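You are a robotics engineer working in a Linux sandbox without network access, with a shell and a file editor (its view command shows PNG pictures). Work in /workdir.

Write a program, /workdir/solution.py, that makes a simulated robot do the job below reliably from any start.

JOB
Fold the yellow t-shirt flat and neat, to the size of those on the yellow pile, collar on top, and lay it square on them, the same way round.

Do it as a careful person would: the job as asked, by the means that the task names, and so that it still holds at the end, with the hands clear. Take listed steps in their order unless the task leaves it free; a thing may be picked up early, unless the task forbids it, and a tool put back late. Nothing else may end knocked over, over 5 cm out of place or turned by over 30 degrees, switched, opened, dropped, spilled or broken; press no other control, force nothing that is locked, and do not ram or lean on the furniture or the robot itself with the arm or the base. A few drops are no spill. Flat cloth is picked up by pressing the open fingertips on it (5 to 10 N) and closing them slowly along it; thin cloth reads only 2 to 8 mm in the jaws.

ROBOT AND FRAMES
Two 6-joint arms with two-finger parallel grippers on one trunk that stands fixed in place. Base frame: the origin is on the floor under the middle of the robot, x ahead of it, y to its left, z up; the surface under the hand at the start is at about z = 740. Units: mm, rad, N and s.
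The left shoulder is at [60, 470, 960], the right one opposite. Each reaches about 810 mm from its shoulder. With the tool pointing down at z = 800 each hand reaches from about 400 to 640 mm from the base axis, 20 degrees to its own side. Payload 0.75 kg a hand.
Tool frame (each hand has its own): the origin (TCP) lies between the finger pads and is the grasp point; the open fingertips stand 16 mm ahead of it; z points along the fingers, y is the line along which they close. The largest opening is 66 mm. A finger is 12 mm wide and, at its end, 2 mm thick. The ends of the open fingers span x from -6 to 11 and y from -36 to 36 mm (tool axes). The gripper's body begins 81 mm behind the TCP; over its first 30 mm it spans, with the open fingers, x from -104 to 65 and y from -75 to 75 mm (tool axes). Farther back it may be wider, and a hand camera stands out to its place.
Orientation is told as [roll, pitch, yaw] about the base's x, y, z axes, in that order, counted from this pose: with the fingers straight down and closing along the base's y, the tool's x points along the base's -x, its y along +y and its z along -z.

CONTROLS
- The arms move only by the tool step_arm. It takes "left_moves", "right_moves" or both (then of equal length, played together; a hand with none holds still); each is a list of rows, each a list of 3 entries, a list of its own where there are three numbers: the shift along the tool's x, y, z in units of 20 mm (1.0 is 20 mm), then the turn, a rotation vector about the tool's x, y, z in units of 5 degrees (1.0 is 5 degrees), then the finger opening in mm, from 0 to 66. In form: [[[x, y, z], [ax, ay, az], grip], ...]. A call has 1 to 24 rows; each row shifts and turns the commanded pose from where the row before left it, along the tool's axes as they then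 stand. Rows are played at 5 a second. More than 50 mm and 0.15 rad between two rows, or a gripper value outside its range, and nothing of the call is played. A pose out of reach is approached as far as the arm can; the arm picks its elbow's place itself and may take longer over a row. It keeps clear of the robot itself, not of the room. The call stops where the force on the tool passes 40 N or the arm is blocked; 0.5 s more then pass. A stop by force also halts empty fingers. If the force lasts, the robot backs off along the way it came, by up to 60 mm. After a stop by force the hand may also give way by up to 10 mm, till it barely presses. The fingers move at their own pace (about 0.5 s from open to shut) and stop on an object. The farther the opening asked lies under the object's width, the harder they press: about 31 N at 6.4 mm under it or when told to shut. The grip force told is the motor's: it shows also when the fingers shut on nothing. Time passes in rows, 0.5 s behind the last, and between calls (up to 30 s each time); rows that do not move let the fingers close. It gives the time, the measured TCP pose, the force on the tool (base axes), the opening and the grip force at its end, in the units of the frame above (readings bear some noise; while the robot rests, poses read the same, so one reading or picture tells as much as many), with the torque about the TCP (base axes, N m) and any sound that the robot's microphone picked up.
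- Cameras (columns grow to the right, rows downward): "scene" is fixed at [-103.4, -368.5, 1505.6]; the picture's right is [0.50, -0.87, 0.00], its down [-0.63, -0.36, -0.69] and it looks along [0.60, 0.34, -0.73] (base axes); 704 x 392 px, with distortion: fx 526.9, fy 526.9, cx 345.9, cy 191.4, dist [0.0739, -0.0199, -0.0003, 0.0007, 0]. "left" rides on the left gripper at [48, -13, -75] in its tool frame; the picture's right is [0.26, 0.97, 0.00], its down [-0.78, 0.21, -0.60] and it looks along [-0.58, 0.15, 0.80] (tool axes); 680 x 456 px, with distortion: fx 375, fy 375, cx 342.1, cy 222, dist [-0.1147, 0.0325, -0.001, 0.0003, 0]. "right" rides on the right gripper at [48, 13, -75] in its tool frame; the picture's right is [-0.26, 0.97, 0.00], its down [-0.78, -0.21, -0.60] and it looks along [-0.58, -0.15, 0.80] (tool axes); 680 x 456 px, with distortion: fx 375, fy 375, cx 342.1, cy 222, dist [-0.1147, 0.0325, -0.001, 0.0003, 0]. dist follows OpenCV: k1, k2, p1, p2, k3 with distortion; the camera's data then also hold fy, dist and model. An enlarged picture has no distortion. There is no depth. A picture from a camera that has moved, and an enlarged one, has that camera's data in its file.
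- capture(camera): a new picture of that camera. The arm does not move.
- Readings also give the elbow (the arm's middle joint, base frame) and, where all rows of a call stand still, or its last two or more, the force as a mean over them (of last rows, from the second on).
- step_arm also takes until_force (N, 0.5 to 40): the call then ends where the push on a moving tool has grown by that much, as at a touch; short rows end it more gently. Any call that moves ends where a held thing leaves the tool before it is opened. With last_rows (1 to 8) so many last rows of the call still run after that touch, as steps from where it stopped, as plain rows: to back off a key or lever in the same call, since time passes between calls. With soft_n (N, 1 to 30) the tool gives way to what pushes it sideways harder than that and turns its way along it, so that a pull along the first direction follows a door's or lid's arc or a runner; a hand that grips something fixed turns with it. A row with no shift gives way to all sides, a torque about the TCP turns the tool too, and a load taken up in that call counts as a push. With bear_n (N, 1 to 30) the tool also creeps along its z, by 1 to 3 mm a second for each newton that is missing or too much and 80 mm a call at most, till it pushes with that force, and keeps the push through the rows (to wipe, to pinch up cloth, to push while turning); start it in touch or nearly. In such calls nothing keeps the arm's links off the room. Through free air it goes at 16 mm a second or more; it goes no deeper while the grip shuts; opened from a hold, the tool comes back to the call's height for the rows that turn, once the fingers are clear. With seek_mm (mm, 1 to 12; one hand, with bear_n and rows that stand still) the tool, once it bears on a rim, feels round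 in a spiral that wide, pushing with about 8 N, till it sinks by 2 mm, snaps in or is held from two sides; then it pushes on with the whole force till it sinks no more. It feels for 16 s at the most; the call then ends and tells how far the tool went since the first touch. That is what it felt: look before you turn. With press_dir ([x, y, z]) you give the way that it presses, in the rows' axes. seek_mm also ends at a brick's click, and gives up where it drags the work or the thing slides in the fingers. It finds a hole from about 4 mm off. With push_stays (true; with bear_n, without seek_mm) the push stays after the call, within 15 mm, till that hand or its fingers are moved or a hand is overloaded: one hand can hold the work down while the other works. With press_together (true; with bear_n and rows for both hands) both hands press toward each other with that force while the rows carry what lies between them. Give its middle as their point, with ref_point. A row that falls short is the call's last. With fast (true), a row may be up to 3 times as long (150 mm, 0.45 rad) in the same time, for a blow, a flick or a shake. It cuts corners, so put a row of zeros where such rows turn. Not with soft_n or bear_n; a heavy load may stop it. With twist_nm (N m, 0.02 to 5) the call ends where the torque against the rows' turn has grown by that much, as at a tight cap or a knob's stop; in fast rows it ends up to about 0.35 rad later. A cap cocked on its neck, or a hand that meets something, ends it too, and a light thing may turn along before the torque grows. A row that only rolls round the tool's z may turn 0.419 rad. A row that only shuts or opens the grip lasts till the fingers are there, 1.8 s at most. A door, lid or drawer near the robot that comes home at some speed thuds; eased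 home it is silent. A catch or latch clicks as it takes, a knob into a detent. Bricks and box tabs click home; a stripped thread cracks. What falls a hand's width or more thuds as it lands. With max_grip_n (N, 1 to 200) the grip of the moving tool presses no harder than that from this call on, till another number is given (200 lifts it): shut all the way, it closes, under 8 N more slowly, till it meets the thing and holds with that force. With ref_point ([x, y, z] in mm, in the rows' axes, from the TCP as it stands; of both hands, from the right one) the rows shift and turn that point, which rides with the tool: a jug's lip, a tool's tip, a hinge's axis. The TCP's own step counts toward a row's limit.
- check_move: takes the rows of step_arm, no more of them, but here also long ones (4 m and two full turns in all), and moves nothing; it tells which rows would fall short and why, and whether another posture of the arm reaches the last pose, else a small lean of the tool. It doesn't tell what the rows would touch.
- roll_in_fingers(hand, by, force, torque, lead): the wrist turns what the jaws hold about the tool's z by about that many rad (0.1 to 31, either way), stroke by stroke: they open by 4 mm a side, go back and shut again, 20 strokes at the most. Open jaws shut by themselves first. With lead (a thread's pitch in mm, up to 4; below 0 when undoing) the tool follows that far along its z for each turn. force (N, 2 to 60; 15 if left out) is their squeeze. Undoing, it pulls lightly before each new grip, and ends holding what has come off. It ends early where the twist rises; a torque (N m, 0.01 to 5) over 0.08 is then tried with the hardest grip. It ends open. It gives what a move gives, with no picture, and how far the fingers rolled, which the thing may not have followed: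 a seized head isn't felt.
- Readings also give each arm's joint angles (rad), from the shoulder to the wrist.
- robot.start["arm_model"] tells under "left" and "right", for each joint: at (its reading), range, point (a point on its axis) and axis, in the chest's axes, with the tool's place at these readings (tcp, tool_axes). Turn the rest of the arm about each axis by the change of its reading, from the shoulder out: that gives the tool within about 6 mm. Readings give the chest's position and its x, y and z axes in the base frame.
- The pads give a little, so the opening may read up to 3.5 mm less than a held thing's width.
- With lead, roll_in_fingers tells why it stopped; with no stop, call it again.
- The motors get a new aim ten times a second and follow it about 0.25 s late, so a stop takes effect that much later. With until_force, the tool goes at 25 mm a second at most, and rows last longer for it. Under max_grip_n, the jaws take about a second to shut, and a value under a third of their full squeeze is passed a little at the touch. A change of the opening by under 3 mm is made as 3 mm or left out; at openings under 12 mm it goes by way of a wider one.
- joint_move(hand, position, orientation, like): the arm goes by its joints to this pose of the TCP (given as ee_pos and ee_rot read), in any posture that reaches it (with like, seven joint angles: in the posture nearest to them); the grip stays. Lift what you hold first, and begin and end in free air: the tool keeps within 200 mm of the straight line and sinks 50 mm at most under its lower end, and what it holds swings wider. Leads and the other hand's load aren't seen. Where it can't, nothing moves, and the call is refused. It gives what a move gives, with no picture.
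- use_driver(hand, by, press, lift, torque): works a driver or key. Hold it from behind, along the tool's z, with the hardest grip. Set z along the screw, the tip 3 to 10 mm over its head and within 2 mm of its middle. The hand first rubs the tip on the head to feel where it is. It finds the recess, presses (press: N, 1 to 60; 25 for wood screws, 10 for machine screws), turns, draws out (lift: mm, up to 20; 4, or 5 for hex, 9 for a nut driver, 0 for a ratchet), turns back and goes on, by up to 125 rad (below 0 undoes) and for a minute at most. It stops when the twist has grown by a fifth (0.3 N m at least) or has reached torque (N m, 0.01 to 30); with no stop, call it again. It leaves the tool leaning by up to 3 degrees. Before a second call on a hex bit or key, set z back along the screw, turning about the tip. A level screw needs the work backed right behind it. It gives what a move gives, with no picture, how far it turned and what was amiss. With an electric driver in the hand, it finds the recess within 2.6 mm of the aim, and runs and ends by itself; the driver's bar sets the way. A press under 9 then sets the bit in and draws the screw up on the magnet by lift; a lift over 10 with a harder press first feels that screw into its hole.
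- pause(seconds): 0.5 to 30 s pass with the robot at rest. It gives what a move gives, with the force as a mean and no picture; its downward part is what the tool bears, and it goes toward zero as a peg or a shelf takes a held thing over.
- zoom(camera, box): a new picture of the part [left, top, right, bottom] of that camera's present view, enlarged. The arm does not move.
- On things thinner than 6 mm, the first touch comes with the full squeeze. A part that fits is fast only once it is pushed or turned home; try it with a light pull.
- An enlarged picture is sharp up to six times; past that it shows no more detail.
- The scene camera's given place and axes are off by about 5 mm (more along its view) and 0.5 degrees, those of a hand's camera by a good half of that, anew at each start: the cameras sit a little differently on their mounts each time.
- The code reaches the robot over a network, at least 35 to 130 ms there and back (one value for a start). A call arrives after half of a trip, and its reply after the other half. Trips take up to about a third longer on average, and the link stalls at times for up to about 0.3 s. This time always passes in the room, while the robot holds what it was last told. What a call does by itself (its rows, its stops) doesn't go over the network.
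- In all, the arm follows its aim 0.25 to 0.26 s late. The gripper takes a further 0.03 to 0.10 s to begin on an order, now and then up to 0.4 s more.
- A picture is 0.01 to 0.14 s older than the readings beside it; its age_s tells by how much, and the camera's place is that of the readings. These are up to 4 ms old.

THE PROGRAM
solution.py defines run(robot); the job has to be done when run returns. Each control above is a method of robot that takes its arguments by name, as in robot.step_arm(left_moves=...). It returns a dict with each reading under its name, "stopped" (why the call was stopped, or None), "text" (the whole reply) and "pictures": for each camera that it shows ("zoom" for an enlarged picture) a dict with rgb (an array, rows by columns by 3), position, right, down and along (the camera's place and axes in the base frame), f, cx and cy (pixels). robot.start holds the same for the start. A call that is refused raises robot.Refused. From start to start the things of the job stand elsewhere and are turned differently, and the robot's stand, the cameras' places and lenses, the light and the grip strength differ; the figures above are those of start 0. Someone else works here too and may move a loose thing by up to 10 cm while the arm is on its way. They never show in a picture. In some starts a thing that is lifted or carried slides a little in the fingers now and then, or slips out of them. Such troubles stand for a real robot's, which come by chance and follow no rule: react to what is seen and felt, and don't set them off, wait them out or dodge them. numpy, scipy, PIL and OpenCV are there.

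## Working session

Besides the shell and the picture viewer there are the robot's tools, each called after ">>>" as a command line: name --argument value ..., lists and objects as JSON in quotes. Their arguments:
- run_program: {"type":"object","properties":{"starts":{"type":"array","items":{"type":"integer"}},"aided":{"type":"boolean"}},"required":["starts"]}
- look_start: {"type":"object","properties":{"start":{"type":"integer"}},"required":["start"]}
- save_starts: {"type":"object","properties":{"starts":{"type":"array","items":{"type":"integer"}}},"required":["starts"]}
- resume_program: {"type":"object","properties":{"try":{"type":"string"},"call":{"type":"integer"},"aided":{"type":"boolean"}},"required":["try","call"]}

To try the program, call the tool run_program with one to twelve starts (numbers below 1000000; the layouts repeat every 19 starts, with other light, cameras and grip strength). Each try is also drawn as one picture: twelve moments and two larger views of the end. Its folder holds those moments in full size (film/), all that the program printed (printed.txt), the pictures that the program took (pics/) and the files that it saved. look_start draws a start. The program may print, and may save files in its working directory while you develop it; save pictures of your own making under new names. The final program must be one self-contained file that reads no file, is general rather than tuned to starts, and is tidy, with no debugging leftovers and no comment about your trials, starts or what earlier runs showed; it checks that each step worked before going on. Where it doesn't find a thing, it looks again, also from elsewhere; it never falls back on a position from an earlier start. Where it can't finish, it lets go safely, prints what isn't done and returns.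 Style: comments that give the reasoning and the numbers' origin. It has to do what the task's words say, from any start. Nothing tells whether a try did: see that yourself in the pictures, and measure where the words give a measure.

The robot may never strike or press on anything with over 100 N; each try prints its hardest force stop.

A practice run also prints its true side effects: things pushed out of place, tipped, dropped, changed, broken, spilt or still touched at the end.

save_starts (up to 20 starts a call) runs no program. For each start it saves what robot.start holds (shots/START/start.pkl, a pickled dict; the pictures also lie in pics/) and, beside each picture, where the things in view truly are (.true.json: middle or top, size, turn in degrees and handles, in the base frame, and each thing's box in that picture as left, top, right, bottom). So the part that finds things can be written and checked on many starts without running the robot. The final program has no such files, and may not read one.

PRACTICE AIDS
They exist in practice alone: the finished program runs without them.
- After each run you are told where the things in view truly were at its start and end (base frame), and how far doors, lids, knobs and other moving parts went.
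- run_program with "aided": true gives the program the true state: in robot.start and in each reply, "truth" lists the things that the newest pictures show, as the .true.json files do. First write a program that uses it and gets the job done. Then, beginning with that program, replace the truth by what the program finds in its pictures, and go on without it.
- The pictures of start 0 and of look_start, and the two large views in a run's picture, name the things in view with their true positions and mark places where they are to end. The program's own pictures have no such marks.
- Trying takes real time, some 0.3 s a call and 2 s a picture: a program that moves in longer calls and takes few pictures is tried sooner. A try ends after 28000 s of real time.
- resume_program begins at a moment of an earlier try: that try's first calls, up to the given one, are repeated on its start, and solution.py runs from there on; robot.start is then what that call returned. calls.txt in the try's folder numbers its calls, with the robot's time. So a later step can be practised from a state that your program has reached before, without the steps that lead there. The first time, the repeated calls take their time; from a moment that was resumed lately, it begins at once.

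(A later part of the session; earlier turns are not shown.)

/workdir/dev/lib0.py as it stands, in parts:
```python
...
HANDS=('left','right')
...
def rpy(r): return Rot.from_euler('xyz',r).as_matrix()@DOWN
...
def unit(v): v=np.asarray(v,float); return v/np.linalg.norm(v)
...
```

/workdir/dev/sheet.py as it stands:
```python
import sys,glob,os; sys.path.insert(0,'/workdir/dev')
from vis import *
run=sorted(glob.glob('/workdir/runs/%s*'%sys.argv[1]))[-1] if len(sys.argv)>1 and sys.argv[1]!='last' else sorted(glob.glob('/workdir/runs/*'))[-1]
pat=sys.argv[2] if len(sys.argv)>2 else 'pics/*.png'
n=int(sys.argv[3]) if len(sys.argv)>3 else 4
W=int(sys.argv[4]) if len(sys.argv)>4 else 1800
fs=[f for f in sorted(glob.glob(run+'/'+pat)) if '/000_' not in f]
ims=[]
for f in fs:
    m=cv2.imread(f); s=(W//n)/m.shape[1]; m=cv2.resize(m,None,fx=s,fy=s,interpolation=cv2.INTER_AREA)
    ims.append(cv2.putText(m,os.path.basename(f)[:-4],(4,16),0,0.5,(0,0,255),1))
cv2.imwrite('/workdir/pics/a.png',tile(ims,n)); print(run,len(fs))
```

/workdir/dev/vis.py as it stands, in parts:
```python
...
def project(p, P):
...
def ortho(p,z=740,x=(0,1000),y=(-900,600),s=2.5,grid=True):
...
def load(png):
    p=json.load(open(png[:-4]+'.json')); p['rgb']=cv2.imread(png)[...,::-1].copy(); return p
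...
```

>>> run_program --starts '[0,1,2,3,4,5,6,7,9,11,12,15]' --aided true

```text
start 0: the program ran to its end; ended at 69 s after 64 calls; force stops 0; side effects: none; picture: runs/006_start0/film.png
truly, at the start (base frame, mm): yellow t-shirt middle [341.0, -113.0, 762.0], its own corners (two of the hem, then the upper outer ends) [[285.0, -116.0, 743.0], [347.0, -109.0, 742.0], [348.0, -183.0, 741.0], [342.0, 10.0, 742.0]], the middle of its top edge [396.0, -97.0, 742.0], 22% lying open; folded yellow t-shirt middle [367.0, -454.0, 771.0], turned -87.0 degrees
truly, at the end (base frame, mm): yellow t-shirt middle [341.0, -113.0, 762.0], its own corners (two of the hem, then the upper outer ends) [[285.0, -116.0, 743.0], [347.0, -109.0, 742.0], [348.0, -183.0, 741.0], [342.0, 10.0, 742.0]], the middle of its top edge [396.0, -97.0, 742.0], 22% lying open; folded yellow t-shirt middle [367.0, -454.0, 771.0], turned -87.0 degrees; folded yellow t-shirt middle [368.0, -461.0, 750.0], turned -90.0 degrees
wall 1798104912.5407028 132.70683336257935

start 1: the program ran to its end; ended at 67 s after 64 calls; force stops 0; side effects: none; picture: runs/006_start1/film.png
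truly, at the start (base frame, mm): yellow t-shirt middle [435.0, -70.0, 762.0], its own corners (two of the hem, then the upper outer ends) [[385.0, -95.0, 743.0], [439.0, -64.0, 742.0], [469.0, -131.0, 741.0], [389.0, 44.0, 741.0]], the middle of its top edge [480.0, -34.0, 742.0], 22% lying open; folded yellow t-shirt middle [511.0, -392.0, 771.0], turned -117.0 degrees; folded yellow t-shirt middle [504.0, -394.0, 750.0], turned -120.0 degrees
truly, at the end (base frame, mm): yellow t-shirt middle [435.0, -70.0, 762.0], its own corners (two of the hem, then the upper outer ends) [[385.0, -95.0, 743.0], [439.0, -64.0, 742.0], [469.0, -131.0, 741.0], [389.0, 44.0, 741.0]], the middle of its top edge [480.0, -34.0, 742.0], 22% lying open; folded yellow t-shirt middle [511.0, -392.0, 771.0], turned -117.0 degrees; folded yellow t-shirt middle [504.0, -394.0, 750.0], turned -120.0 degrees
wall 1798104913.0126214 134.9606795310974

start 2: the program ran to its end; ended at 71 s after 64 calls; force stops 0; side effects: none; picture: runs/006_start2/film.png
truly, at the start (base frame, mm): yellow t-shirt middle [464.0, -106.0, 762.0], its own corners (two of the hem, then the upper outer ends) [[418.0, -136.0, 743.0], [467.0, -100.0, 742.0], [505.0, -163.0, 741.0], [404.0, 2.0, 742.0]], the middle of its top edge [505.0, -65.0, 742.0], 22% lying open; folded yellow t-shirt middle [388.0, -379.0, 771.0], turned -84.0 degrees
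truly, at the end (base frame, mm): yellow t-shirt middle [464.0, -106.0, 762.0], its own corners (two of the hem, then the upper outer ends) [[418.0, -136.0, 743.0], [467.0, -100.0, 742.0], [505.0, -163.0, 741.0], [404.0, 2.0, 742.0]], the middle of its top edge [505.0, -65.0, 742.0], 22% lying open; folded yellow t-shirt middle [388.0, -379.0, 771.0], turned -84.0 degrees; folded yellow t-shirt middle [390.0, -384.0, 750.0], turned -86.0 degrees
wall 1798104950.690013 132.4756076335907

start 3: the program ran to its end; ended at 73 s after 64 calls; force stops 0; side effects: none; picture: runs/006_start3/film.png
truly, at the start (base frame, mm): yellow t-shirt middle [363.0, -165.0, 762.0], its own corners (two of the hem, then the upper outer ends) [[325.0, -205.0, 743.0], [365.0, -158.0, 742.0], [417.0, -210.0, 741.0], [280.0, -75.0, 742.0]], the middle of its top edge [393.0, -115.0, 742.0], 22% lying open; folded yellow t-shirt middle [459.0, -454.0, 771.0], turned -123.0 degrees; folded yellow t-shirt middle [452.0, -456.0, 750.0], turned -126.0 degrees
truly, at the end (base frame, mm): yellow t-shirt middle [363.0, -165.0, 762.0], its own corners (two of the hem, then the upper outer ends) [[325.0, -205.0, 743.0], [365.0, -158.0, 742.0], [417.0, -210.0, 741.0], [280.0, -75.0, 742.0]], the middle of its top edge [393.0, -115.0, 742.0], 22% lying open; folded yellow t-shirt middle [459.0, -454.0, 771.0], turned -123.0 degrees; folded yellow t-shirt middle [452.0, -456.0, 750.0], turned -126.0 degrees
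wall 1798104912.6660495 139.99455428123474

start 4: the program ran to its end; ended at 71 s after 64 calls; force stops 0; side effects: none; picture: runs/006_start4/film.png
truly, at the start (base frame, mm): yellow t-shirt middle [336.0, -91.0, 762.0], its own corners (two of the hem, then the upper outer ends) [[282.0, -102.0, 743.0], [342.0, -87.0, 742.0], [353.0, -159.0, 741.0], [322.0, 31.0, 742.0]], the middle of its top edge [389.0, -69.0, 742.0], 22% lying open; folded yellow t-shirt middle [343.0, -504.0, 771.0], turned -70.0 degrees; folded yellow t-shirt middle [346.0, -510.0, 750.0], turned -72.0 degrees
truly, at the end (base frame, mm): yellow t-shirt middle [336.0, -91.0, 762.0], its own corners (two of the hem, then the upper outer ends) [[282.0, -102.0, 743.0], [342.0, -87.0, 742.0], [353.0, -159.0, 741.0], [322.0, 31.0, 742.0]], the middle of its top edge [389.0, -69.0, 742.0], 22% lying open; folded yellow t-shirt middle [343.0, -504.0, 771.0], turned -70.0 degrees; folded yellow t-shirt middle [346.0, -510.0, 750.0], turned -72.0 degrees
wall 1798104910.2632234 139.80738472938538

start 5: the program ran to its end; ended at 69 s after 64 calls; force stops 0; side effects: none; picture: runs/006_start5/film.png
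truly, at the start (base frame, mm): yellow t-shirt middle [458.0, -106.0, 762.0], its own corners (two of the hem, then the upper outer ends) [[420.0, -146.0, 743.0], [460.0, -99.0, 742.0], [512.0, -152.0, 741.0], [375.0, -15.0, 742.0]], the middle of its top edge [488.0, -57.0, 742.0], 22% lying open; folded yellow t-shirt middle [522.0, -367.0, 771.0], turned -103.0 degrees; folded yellow t-shirt middle [518.0, -378.0, 750.0], turned -106.0 degrees
truly, at the end (base frame, mm): yellow t-shirt middle [458.0, -106.0, 762.0], its own corners (two of the hem, then the upper outer ends) [[420.0, -146.0, 743.0], [460.0, -99.0, 742.0], [512.0, -152.0, 741.0], [375.0, -15.0, 742.0]], the middle of its top edge [488.0, -57.0, 742.0], 22% lying open; folded yellow t-shirt middle [522.0, -367.0, 771.0], turned -103.0 degrees; folded yellow t-shirt middle [518.0, -378.0, 750.0], turned -106.0 degrees
wall 1798104913.4887705 137.0942144393921

start 6: the program ran to its end; ended at 72 s after 64 calls; force stops 0; side effects: none; picture: runs/006_start6/film.png
truly, at the start (base frame, mm): yellow t-shirt middle [345.0, -165.0, 762.0], its own corners (two of the hem, then the upper outer ends) [[308.0, -206.0, 743.0], [346.0, -158.0, 742.0], [400.0, -208.0, 741.0], [258.0, -77.0, 742.0]], the middle of its top edge [372.0, -114.0, 742.0], 22% lying open; folded yellow t-shirt middle [487.0, -441.0, 771.0], turned -118.0 degrees; folded yellow t-shirt middle [480.0, -443.0, 750.0], turned -120.0 degrees
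truly, at the end (base frame, mm): yellow t-shirt middle [345.0, -165.0, 762.0], its own corners (two of the hem, then the upper outer ends) [[308.0, -206.0, 743.0], [346.0, -158.0, 742.0], [400.0, -208.0, 741.0], [258.0, -77.0, 742.0]], the middle of its top edge [372.0, -114.0, 742.0], 22% lying open; folded yellow t-shirt middle [487.0, -441.0, 771.0], turned -118.0 degrees; folded yellow t-shirt middle [480.0, -443.0, 750.0], turned -120.0 degrees
wall 1798104951.549036 131.9554328918457

start 7: the program ran to its end; ended at 70 s after 64 calls; force stops 0; side effects: none; picture: runs/006_start7/film.png
truly, at the start (base frame, mm): yellow t-shirt middle [384.0, -96.0, 762.0], its own corners (two of the hem, then the upper outer ends) [[337.0, -125.0, 743.0], [387.0, -90.0, 742.0], [424.0, -154.0, 741.0], [327.0, 13.0, 742.0]], the middle of its top edge [425.0, -56.0, 742.0], 22% lying open; folded yellow t-shirt middle [462.0, -498.0, 771.0], turned -109.0 degrees; folded yellow t-shirt middle [457.0, -504.0, 750.0], turned -112.0 degrees
truly, at the end (base frame, mm): yellow t-shirt middle [384.0, -96.0, 762.0], its own corners (two of the hem, then the upper outer ends) [[337.0, -125.0, 743.0], [387.0, -90.0, 742.0], [424.0, -154.0, 741.0], [327.0, 13.0, 742.0]], the middle of its top edge [425.0, -56.0, 742.0], 22% lying open; folded yellow t-shirt middle [462.0, -498.0, 771.0], turned -109.0 degrees; folded yellow t-shirt middle [457.0, -504.0, 750.0], turned -112.0 degrees
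wall 1798104960.7196636 129.35824632644653

start 9: the program ran to its end; ended at 63 s after 64 calls; force stops 0; side effects: none; picture: runs/006_start9/film.png
truly, at the start (base frame, mm): yellow t-shirt middle [301.0, -127.0, 762.0], its own corners (two of the hem, then the upper outer ends) [[256.0, -160.0, 743.0], [304.0, -120.0, 742.0], [345.0, -181.0, 741.0], [234.0, -23.0, 742.0]], the middle of its top edge [339.0, -83.0, 742.0], 22% lying open; folded yellow t-shirt middle [369.0, -387.0, 771.0], turned -79.0 degrees
truly, at the end (base frame, mm): yellow t-shirt middle [301.0, -127.0, 762.0], its own corners (two of the hem, then the upper outer ends) [[256.0, -160.0, 743.0], [304.0, -120.0, 742.0], [345.0, -181.0, 741.0], [234.0, -23.0, 742.0]], the middle of its top edge [339.0, -83.0, 742.0], 22% lying open; folded yellow t-shirt middle [369.0, -387.0, 771.0], turned -79.0 degrees; folded yellow t-shirt middle [371.0, -389.0, 750.0], turned -81.0 degrees
wall 1798104909.924784 129.63128447532654

start 11: the program ran to its end; ended at 67 s after 64 calls; force stops 0; side effects: none; picture: runs/006_start11/film.png
truly, at the start (base frame, mm): yellow t-shirt middle [335.0, -106.0, 762.0], its own corners (two of the hem, then the upper outer ends) [[298.0, -147.0, 743.0], [336.0, -99.0, 742.0], [390.0, -149.0, 741.0], [248.0, -18.0, 741.0]], the middle of its top edge [362.0, -55.0, 742.0], 21% lying open; folded yellow t-shirt middle [341.0, -536.0, 771.0], turned -81.0 degrees; folded yellow t-shirt middle [343.0, -539.0, 750.0], turned -84.0 degrees
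truly, at the end (base frame, mm): yellow t-shirt middle [335.0, -106.0, 762.0], its own corners (two of the hem, then the upper outer ends) [[298.0, -147.0, 743.0], [336.0, -99.0, 742.0], [390.0, -149.0, 741.0], [248.0, -18.0, 741.0]], the middle of its top edge [362.0, -55.0, 742.0], 21% lying open; folded yellow t-shirt middle [341.0, -536.0, 771.0], turned -81.0 degrees; folded yellow t-shirt middle [343.0, -539.0, 750.0], turned -84.0 degrees
wall 1798104959.4402792 125.98081946372986

start 12: the program ran to its end; ended at 69 s after 64 calls; force stops 0; side effects: none; picture: runs/006_start12/film.png
truly, at the start (base frame, mm): yellow t-shirt middle [363.0, -113.0, 762.0], its own corners (two of the hem, then the upper outer ends) [[310.0, -129.0, 743.0], [368.0, -108.0, 742.0], [387.0, -179.0, 741.0], [336.0, 7.0, 742.0]], the middle of its top edge [414.0, -85.0, 742.0], 22% lying open; folded yellow t-shirt middle [346.0, -441.0, 771.0], turned -59.0 degrees; folded yellow t-shirt middle [348.0, -452.0, 750.0], turned -62.0 degrees
truly, at the end (base frame, mm): yellow t-shirt middle [363.0, -113.0, 762.0], its own corners (two of the hem, then the upper outer ends) [[310.0, -129.0, 743.0], [368.0, -108.0, 742.0], [387.0, -179.0, 741.0], [336.0, 7.0, 742.0]], the middle of its top edge [414.0, -85.0, 742.0], 22% lying open; folded yellow t-shirt middle [346.0, -441.0, 771.0], turned -59.0 degrees; folded yellow t-shirt middle [348.0, -452.0, 750.0], turned -62.0 degrees
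wall 1798104958.3846273 131.31252574920654

start 15: the program ran to its end; ended at 70 s after 64 calls; force stops 0; side effects: none; picture: runs/006_start15/film.png
truly, at the start (base frame, mm): yellow t-shirt middle [464.0, -120.0, 762.0], its own corners (two of the hem, then the upper outer ends) [[413.0, -142.0, 743.0], [469.0, -115.0, 742.0], [495.0, -183.0, 741.0], [425.0, -4.0, 742.0]], the middle of its top edge [511.0, -87.0, 742.0], 22% lying open; folded yellow t-shirt middle [484.0, -454.0, 771.0], turned -99.0 degrees; folded yellow t-shirt middle [481.0, -468.0, 750.0], turned -102.0 degrees
truly, at the end (base frame, mm): yellow t-shirt middle [464.0, -120.0, 762.0], its own corners (two of the hem, then the upper outer ends) [[413.0, -142.0, 743.0], [469.0, -115.0, 742.0], [495.0, -183.0, 741.0], [425.0, -4.0, 742.0]], the middle of its top edge [511.0, -87.0, 742.0], 22% lying open; folded yellow t-shirt middle [484.0, -454.0, 771.0], turned -99.0 degrees; folded yellow t-shirt middle [481.0, -468.0, 750.0], turned -102.0 degrees
wall 1798104954.529545 130.60910820960999
```

```bash
cd /workdir; ls runs/006_start0; df -h /workdir | tail -1
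```

```text
cal.pkl
calls.txt
film
film.png
pics
printed.txt
solution.py
/dev/vda        252G  2.0G   80G   3% /
```

```bash
cd /workdir; python3 dev/sheet.py 006_start3 'pics/*.png' 7 1900
```

```text
/workdir/runs/006_start3 33
```

View /workdir/pics/a.png

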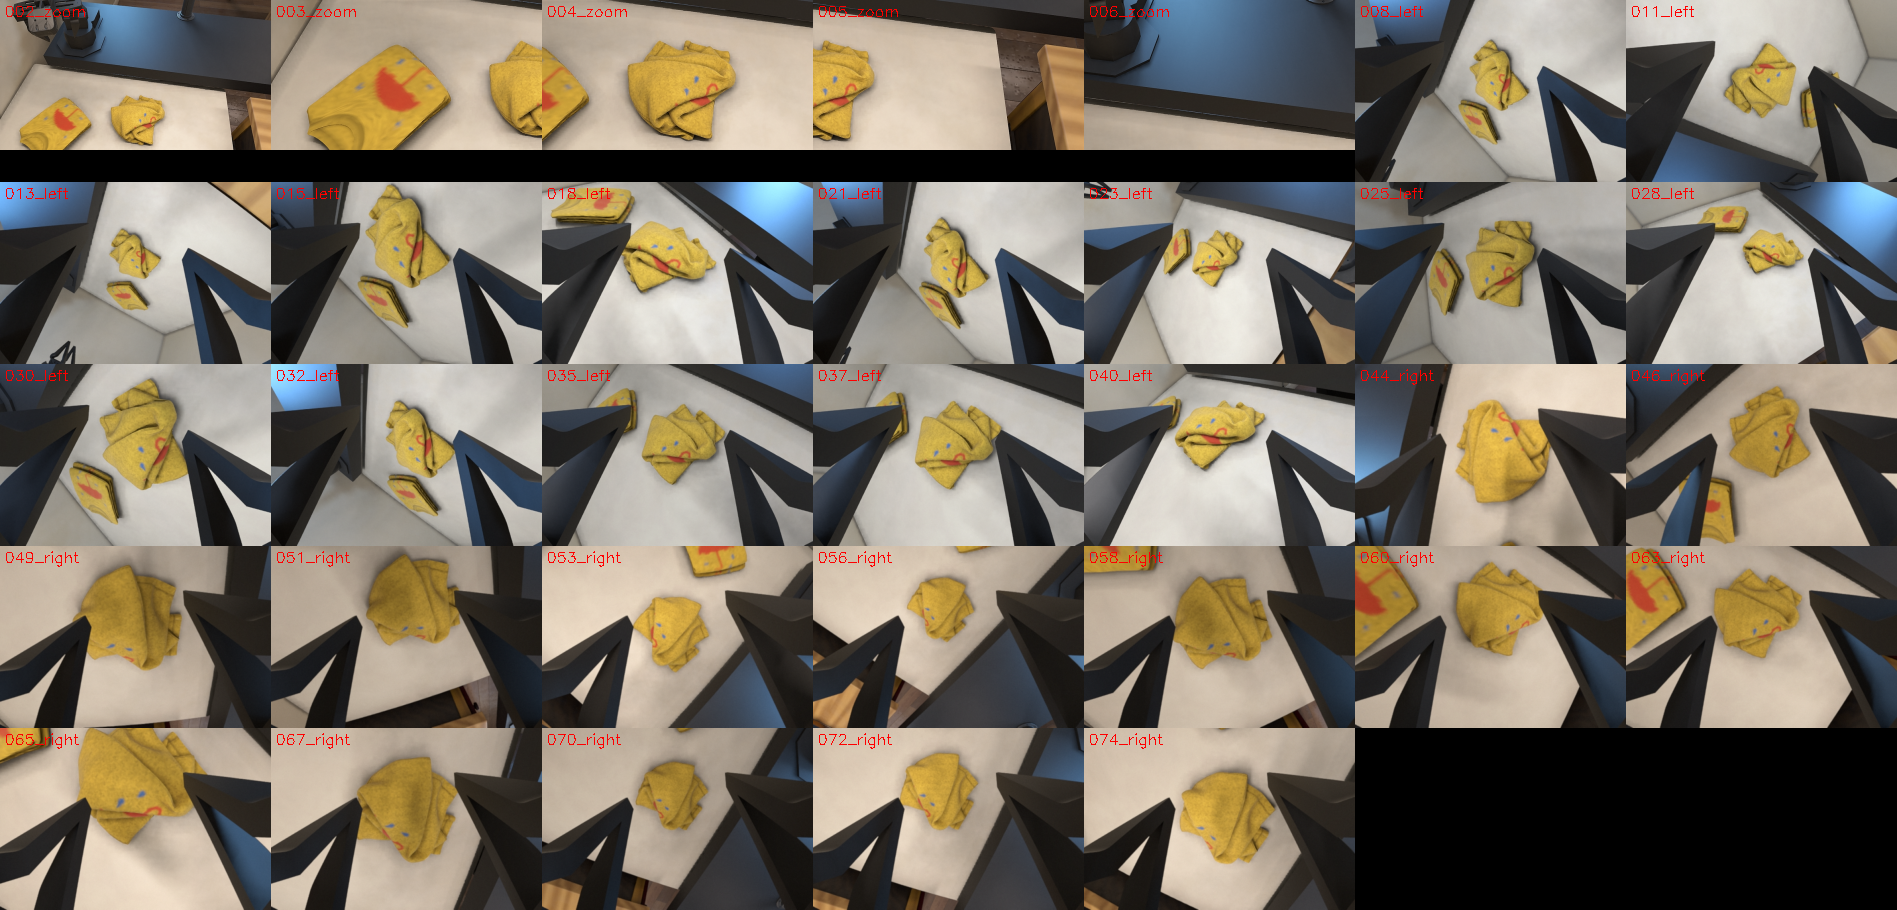

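```bash
cd /workdir; cat > dev/cal1.py <<'E'
import sys; sys.path.insert(0,'dev')
from vis import *
from lib0 import *
from scipy.optimize import least_squares
import os
def norm(p,uv):
    K=np.array([[p['f'],0,p['cx']],[0,p.get('fy',p['f']),p['cy']],[0,0,1]])
    n=cv2.undistortPoints(np.asarray(uv,float).reshape(-1,1,2),K,np.array(p.get('dist',[0]*5),float)).reshape(-1,2)
    n=np.c_[n,np.ones(len(n))]; return n/np.linalg.norm(n,axis=1)[:,None]
def matches(st):
    f=f'dev/m{st}.pkl'
    truth,model,data=pickle.load(open(f'runs/006_start{st}/cal.pkl','rb'))
    if os.path.exists(f): return truth,model,data,pickle.load(open(f,'rb'))
    sift=cv2.SIFT_create(1500,contrastThreshold=0.005); F=[]
    for h,r,p in data:
        o=ortho(p,775,(150,750),(-700,150),1.0,False)
        hsv=cv2.cvtColor(o,cv2.COLOR_BGR2HSV); m=((hsv[...,1]>130)&(hsv[...,0]<32)&(hsv[...,2]>60)).astype(np.uint8)
        m=cv2.erode(cv2.morphologyEx(m,cv2.MORPH_CLOSE,np.ones((15,15))),np.ones((7,7)))
        k,d=sift.detectAndCompute(o[...,1],m)
        pt=np.array([a.pt for a in k]).reshape(-1,2); P=np.c_[750-pt[:,1],150-pt[:,0],np.full(len(pt),775)]
        F.append((pt,d,norm(p,project(p,P)) if len(pt) else None))
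    M=[]; bf=cv2.BFMatcher()
    for i in range(len(F)):
        for j in range(i):
            if data[i][0]=='scene' or len(F[i][0])<10 or len(F[j][0])<10: continue
            g=np.array([(a.queryIdx,a.trainIdx) for a,b in bf.knnMatch(F[i][1],F[j][1],2) if a.distance<0.7*b.distance])
            if len(g)<8: continue
            H,inl=cv2.estimateAffine2D(F[i][0][g[:,0]],F[j][0][g[:,1]],ransacReprojThreshold=5)
            g=g[inl.ravel()>0]
            if len(g)<8: continue
            g=g[np.random.permutation(len(g))[:15]]
            M+=[(i,j,F[i][2][a],F[j][2][b]) for a,b in g]
    pickle.dump(M,open(f,'wb')); return truth,model,data,M
def fk(m,q):
    R=np.eye(3); t=np.zeros(3); ax=[];pts=[]
    for a,p,q0,qq in zip(m['axis'],m['point'],m['at'],q):
        a=np.array(a); p=np.array(p)
        if not a.any(): continue
        ax.append(R@unit(a)); pts.append(R@p+t+[0,0,960])
        Q=Rot.from_rotvec(unit(a)*(qq-q0)).as_matrix()
        t=R@(p-Q@p)+t; R=R@Q
    return np.array(ax),np.array(pts)
def fit(st,kind):
    truth,model,data,M=matches(st)
    I=np.array([m[0] for m in M]);J=np.array([m[1] for m in M]);a=np.array([m[2] for m in M]);b=np.array([m[3] for m in M])
    C=np.array([p['position'] for _,_,p in data]); RC=np.array([np.column_stack([p['right'],p['down'],p['along']]) for _,_,p in data])
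    cols={}; sig={}
    def add(name,i,w,v,s): cols.setdefault(name,np.zeros((len(data),6)))[i]=np.r_[w,v]; sig[name]=s
    TCP=C.copy(); d2r=np.pi/180
    for i,(h,r,p) in enumerate(data):
        if h=='scene':
            for k in range(3): add(f's_r{k}',i,np.eye(3)[k]*d2r,np.zeros(3),.4); add(f's_t{k}',i,np.zeros(3),np.eye(3)[k],4)
            continue
        T=TCP[i]=np.array(r[h+'_ee_pos']); R=rpy(r[h+'_ee_rot']); ax,pts=fk(model[h],r[h+'_joint angles'])
        for k in range(3):
            add(f'{h}_r{k}',i,R[:,k]*d2r,np.zeros(3),4 if 'R' in kind else .25); add(f'{h}_t{k}',i,np.zeros(3),R[:,k],5 if 'R' in kind else 2)
            if 'B' in kind: add(f'{h}_b{k}',i,np.zeros(3),np.eye(3)[k],20)
            if 'W' in kind: add(f'{h}_w{k}',i,np.eye(3)[k]*d2r,np.zeros(3),4)
            if 'F' in kind: add(f'f{i}_r{k}',i,R[:,k]*d2r,np.zeros(3),1); add(f'f{i}_t{k}',i,np.zeros(3),R[:,k],3)
        for k in range(6):
            if 'J' in kind: add(f'{h}_j{k}',i,ax[k]*d2r,np.cross(ax[k],T-pts[k])*d2r,3)
            if 'G' in kind and k in(1,2,3,4):
                tq=ax[k]@np.cross(T-100*R[:,2]-pts[k],[0,0,-1])/(400 if k<3 else 100)
                add(f'{h}_g{k}',i,ax[k]*d2r*tq,np.cross(ax[k],T-pts[k])*d2r*tq,2)
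    names=list(cols); B=np.stack([cols[n] for n in names],-1); S=np.array([sig[n] for n in names])
    def res(x):
        e=B@x; Q=Rot.from_rotvec(e[:,:3]).as_matrix()
        c=TCP+e[:,3:]+np.einsum('nij,nj->ni',Q,C-TCP); R=Q@RC
        u=np.einsum('nij,nj->ni',R[I],a); v=np.einsum('nij,nj->ni',R[J],b)
        bl=c[J]-c[I]; n=np.cross(u,v)
        return 375*(n*bl).sum(1)/np.sqrt((np.cross(bl,u)**2).sum(1)+(np.cross(bl,v)**2).sum(1))
    x=np.zeros(len(names))
    for fs in (10,1):
        def f(x):
            r=res(x); r=np.sign(r)*fs*np.sqrt(2*(np.sqrt(1+(r/fs)**2)-1)); return np.r_[r*0.3,x/S]
        x=least_squares(f,x,max_nfev=10).x
    r=res(x); e=B@x
    return dict(zip(names,x)),r,e,res(x*0),data
if __name__=='__main__':
  for st in (3,0,6):
    for kind in ('R','J','JB','RG','RJ','RJG','RJGBW','RF'):
        x,r,e,r0,_=fit(st,kind)
        print(st,kind,len(r),'med px %.2f (from %.2f)'%(np.median(abs(r)),np.median(abs(r0))),'tcp err %.1f'%np.linalg.norm(e[5:,3:],axis=1).mean())
        if kind in('R','J','RJG'):
            for h in HANDS: print('     ',h,' '.join(f'{k[len(h)+1:]}={v:.1f}' for k,v in sorted(x.items()) if k.startswith(h)))
E
time python3 dev/cal1.py
```

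```text
3 R 4897 med px 1.92 (from 3.86) tcp err 17.2
      left r0=-4.0 r1=3.2 r2=2.4 t0=-20.7 t1=-6.4 t2=13.0
      right r0=-2.2 r1=-1.6 r2=-2.6 t0=6.0 t1=-6.9 t2=0.0
3 J 4897 med px 0.18 (from 3.86) tcp err 7.9
      left j0=0.9 j1=-0.3 j2=0.0 j3=-3.1 j4=1.3 j5=-0.8 r0=0.0 r1=-0.3 r2=0.0 t0=-2.8 t1=-0.3 t2=0.5
      right j0=-0.1 j1=-0.4 j2=-0.3 j3=1.0 j4=1.4 j5=-2.3 r0=-0.1 r1=-0.3 r2=-0.0 t0=-1.1 t1=0.6 t2=1.2
3 JB 4897 med px 0.16 (from 3.86) tcp err 7.9
3 RG 4897 med px 0.90 (from 3.86) tcp err 25.8
3 RJ 4897 med px 0.17 (from 3.86) tcp err 7.9
3 RJG 4897 med px 0.17 (from 3.86) tcp err 7.9
      left g1=-0.1 g2=0.0 g3=-0.1 g4=-0.2 j0=0.9 j1=-0.1 j2=-0.1 j3=-3.1 j4=1.3 j5=-0.5 r0=0.0 r1=-0.4 r2=0.2 t0=-3.1 t1=-0.3 t2=1.0
      right g1=0.1 g2=-0.1 g3=-0.1 g4=0.0 j0=-0.1 j1=-0.6 j2=-0.2 j3=1.0 j4=1.4 j5=-0.7 r0=-0.1 r1=-0.4 r2=-1.6 t0=-1.1 t1=0.6 t2=1.7
3 RJGBW 4897 med px 0.15 (from 3.86) tcp err 8.2
3 RF 4897 med px 0.17 (from 3.86) tcp err 7.1
0 R 5597 med px 2.35 (from 4.90) tcp err 20.1
      left r0=0.0 r1=-0.8 r2=-0.0 t0=15.8 t1=1.8 t2=-7.2
      right r0=2.2 r1=4.2 r2=0.2 t0=-18.8 t1=6.5 t2=-10.9
0 J 5597 med px 0.31 (from 4.90) tcp err 7.0
      left j0=-0.6 j1=-0.1 j2=-0.4 j3=1.8 j4=0.3 j5=1.5 r0=-0.2 r1=0.1 r2=-0.0 t0=2.0 t1=2.2 t2=0.8
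      right j0=1.0 j1=0.1 j2=-0.4 j3=-3.3 j4=-0.3 j5=-2.4 r0=0.1 r1=0.1 r2=-0.0 t0=0.3 t1=-2.7 t2=-3.1
0 JB 5597 med px 0.30 (from 4.90) tcp err 7.5
0 RG 5597 med px 1.32 (from 4.90) tcp err 16.1
0 RJ 5597 med px 0.30 (from 4.90) tcp err 7.5
0 RJG 5597 med px 0.28 (from 4.90) tcp err 6.0
      left g1=-0.1 g2=0.7 g3=0.2 g4=0.1 j0=-0.6 j1=0.4 j2=-1.1 j3=1.8 j4=0.2 j5=0.8 r0=-0.1 r1=0.1 r2=-0.8 t0=1.8 t1=2.5 t2=1.6
      right g1=-0.3 g2=2.6 g3=0.4 g4=0.1 j0=0.9 j1=0.8 j2=-2.4 j3=-3.3 j4=-0.3 j5=-1.6 r0=0.2 r1=0.2 r2=-0.9 t0=0.4 t1=-2.2 t2=-1.1
0 RJGBW 5597 med px 0.25 (from 4.90) tcp err 6.6
0 RF 5597 med px 0.14 (from 4.90) tcp err 5.9
6 R 5081 med px 2.83 (from 5.45) tcp err 15.6
      left r0=1.0 r1=-3.3 r2=-4.6 t0=11.3 t1=-2.5 t2=-13.8
      right r0=-0.7 r1=-2.9 r2=2.5 t0=1.5 t1=3.8 t2=12.6
6 J 5081 med px 0.24 (from 5.45) tcp err 8.8
      left j0=-0.2 j1=0.2 j2=-0.3 j3=1.1 j4=-2.2 j5=3.9 r0=-0.2 r1=-0.1 r2=-0.0 t0=-1.8 t1=-1.9 t2=-1.9
      right j0=-1.4 j1=0.5 j2=-0.8 j3=2.4 j4=-0.6 j5=0.9 r0=-0.3 r1=-0.0 r2=0.0 t0=0.4 t1=1.0 t2=-1.0
6 JB 5081 med px 0.23 (from 5.45) tcp err 6.5
6 RG 5081 med px 1.77 (from 5.45) tcp err 33.4
6 RJ 5081 med px 0.25 (from 5.45) tcp err 8.8
6 RJG 5081 med px 0.23 (from 5.45) tcp err 9.5
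      left g1=0.0 g2=0.3 g3=0.1 g4=0.2 j0=-0.1 j1=0.4 j2=-0.6 j3=1.0 j4=-2.3 j5=2.1 r0=-0.2 r1=-0.1 r2=-1.7 t0=-1.6 t1=-2.0 t2=-2.5
      right g1=-0.6 g2=0.4 g3=0.2 g4=-0.1 j0=-1.3 j1=1.5 j2=-1.2 j3=2.5 j4=-0.7 j5=0.6 r0=-0.4 r1=0.0 r2=0.5 t0=0.2 t1=0.7 t2=-0.1
6 RJGBW 5081 med px 0.21 (from 5.45) tcp err 7.0
6 RF 5081 med px 0.15 (from 5.45) tcp err 6.5
real	0m49.077s
user	1m18.819s
sys	0m2.312s
```

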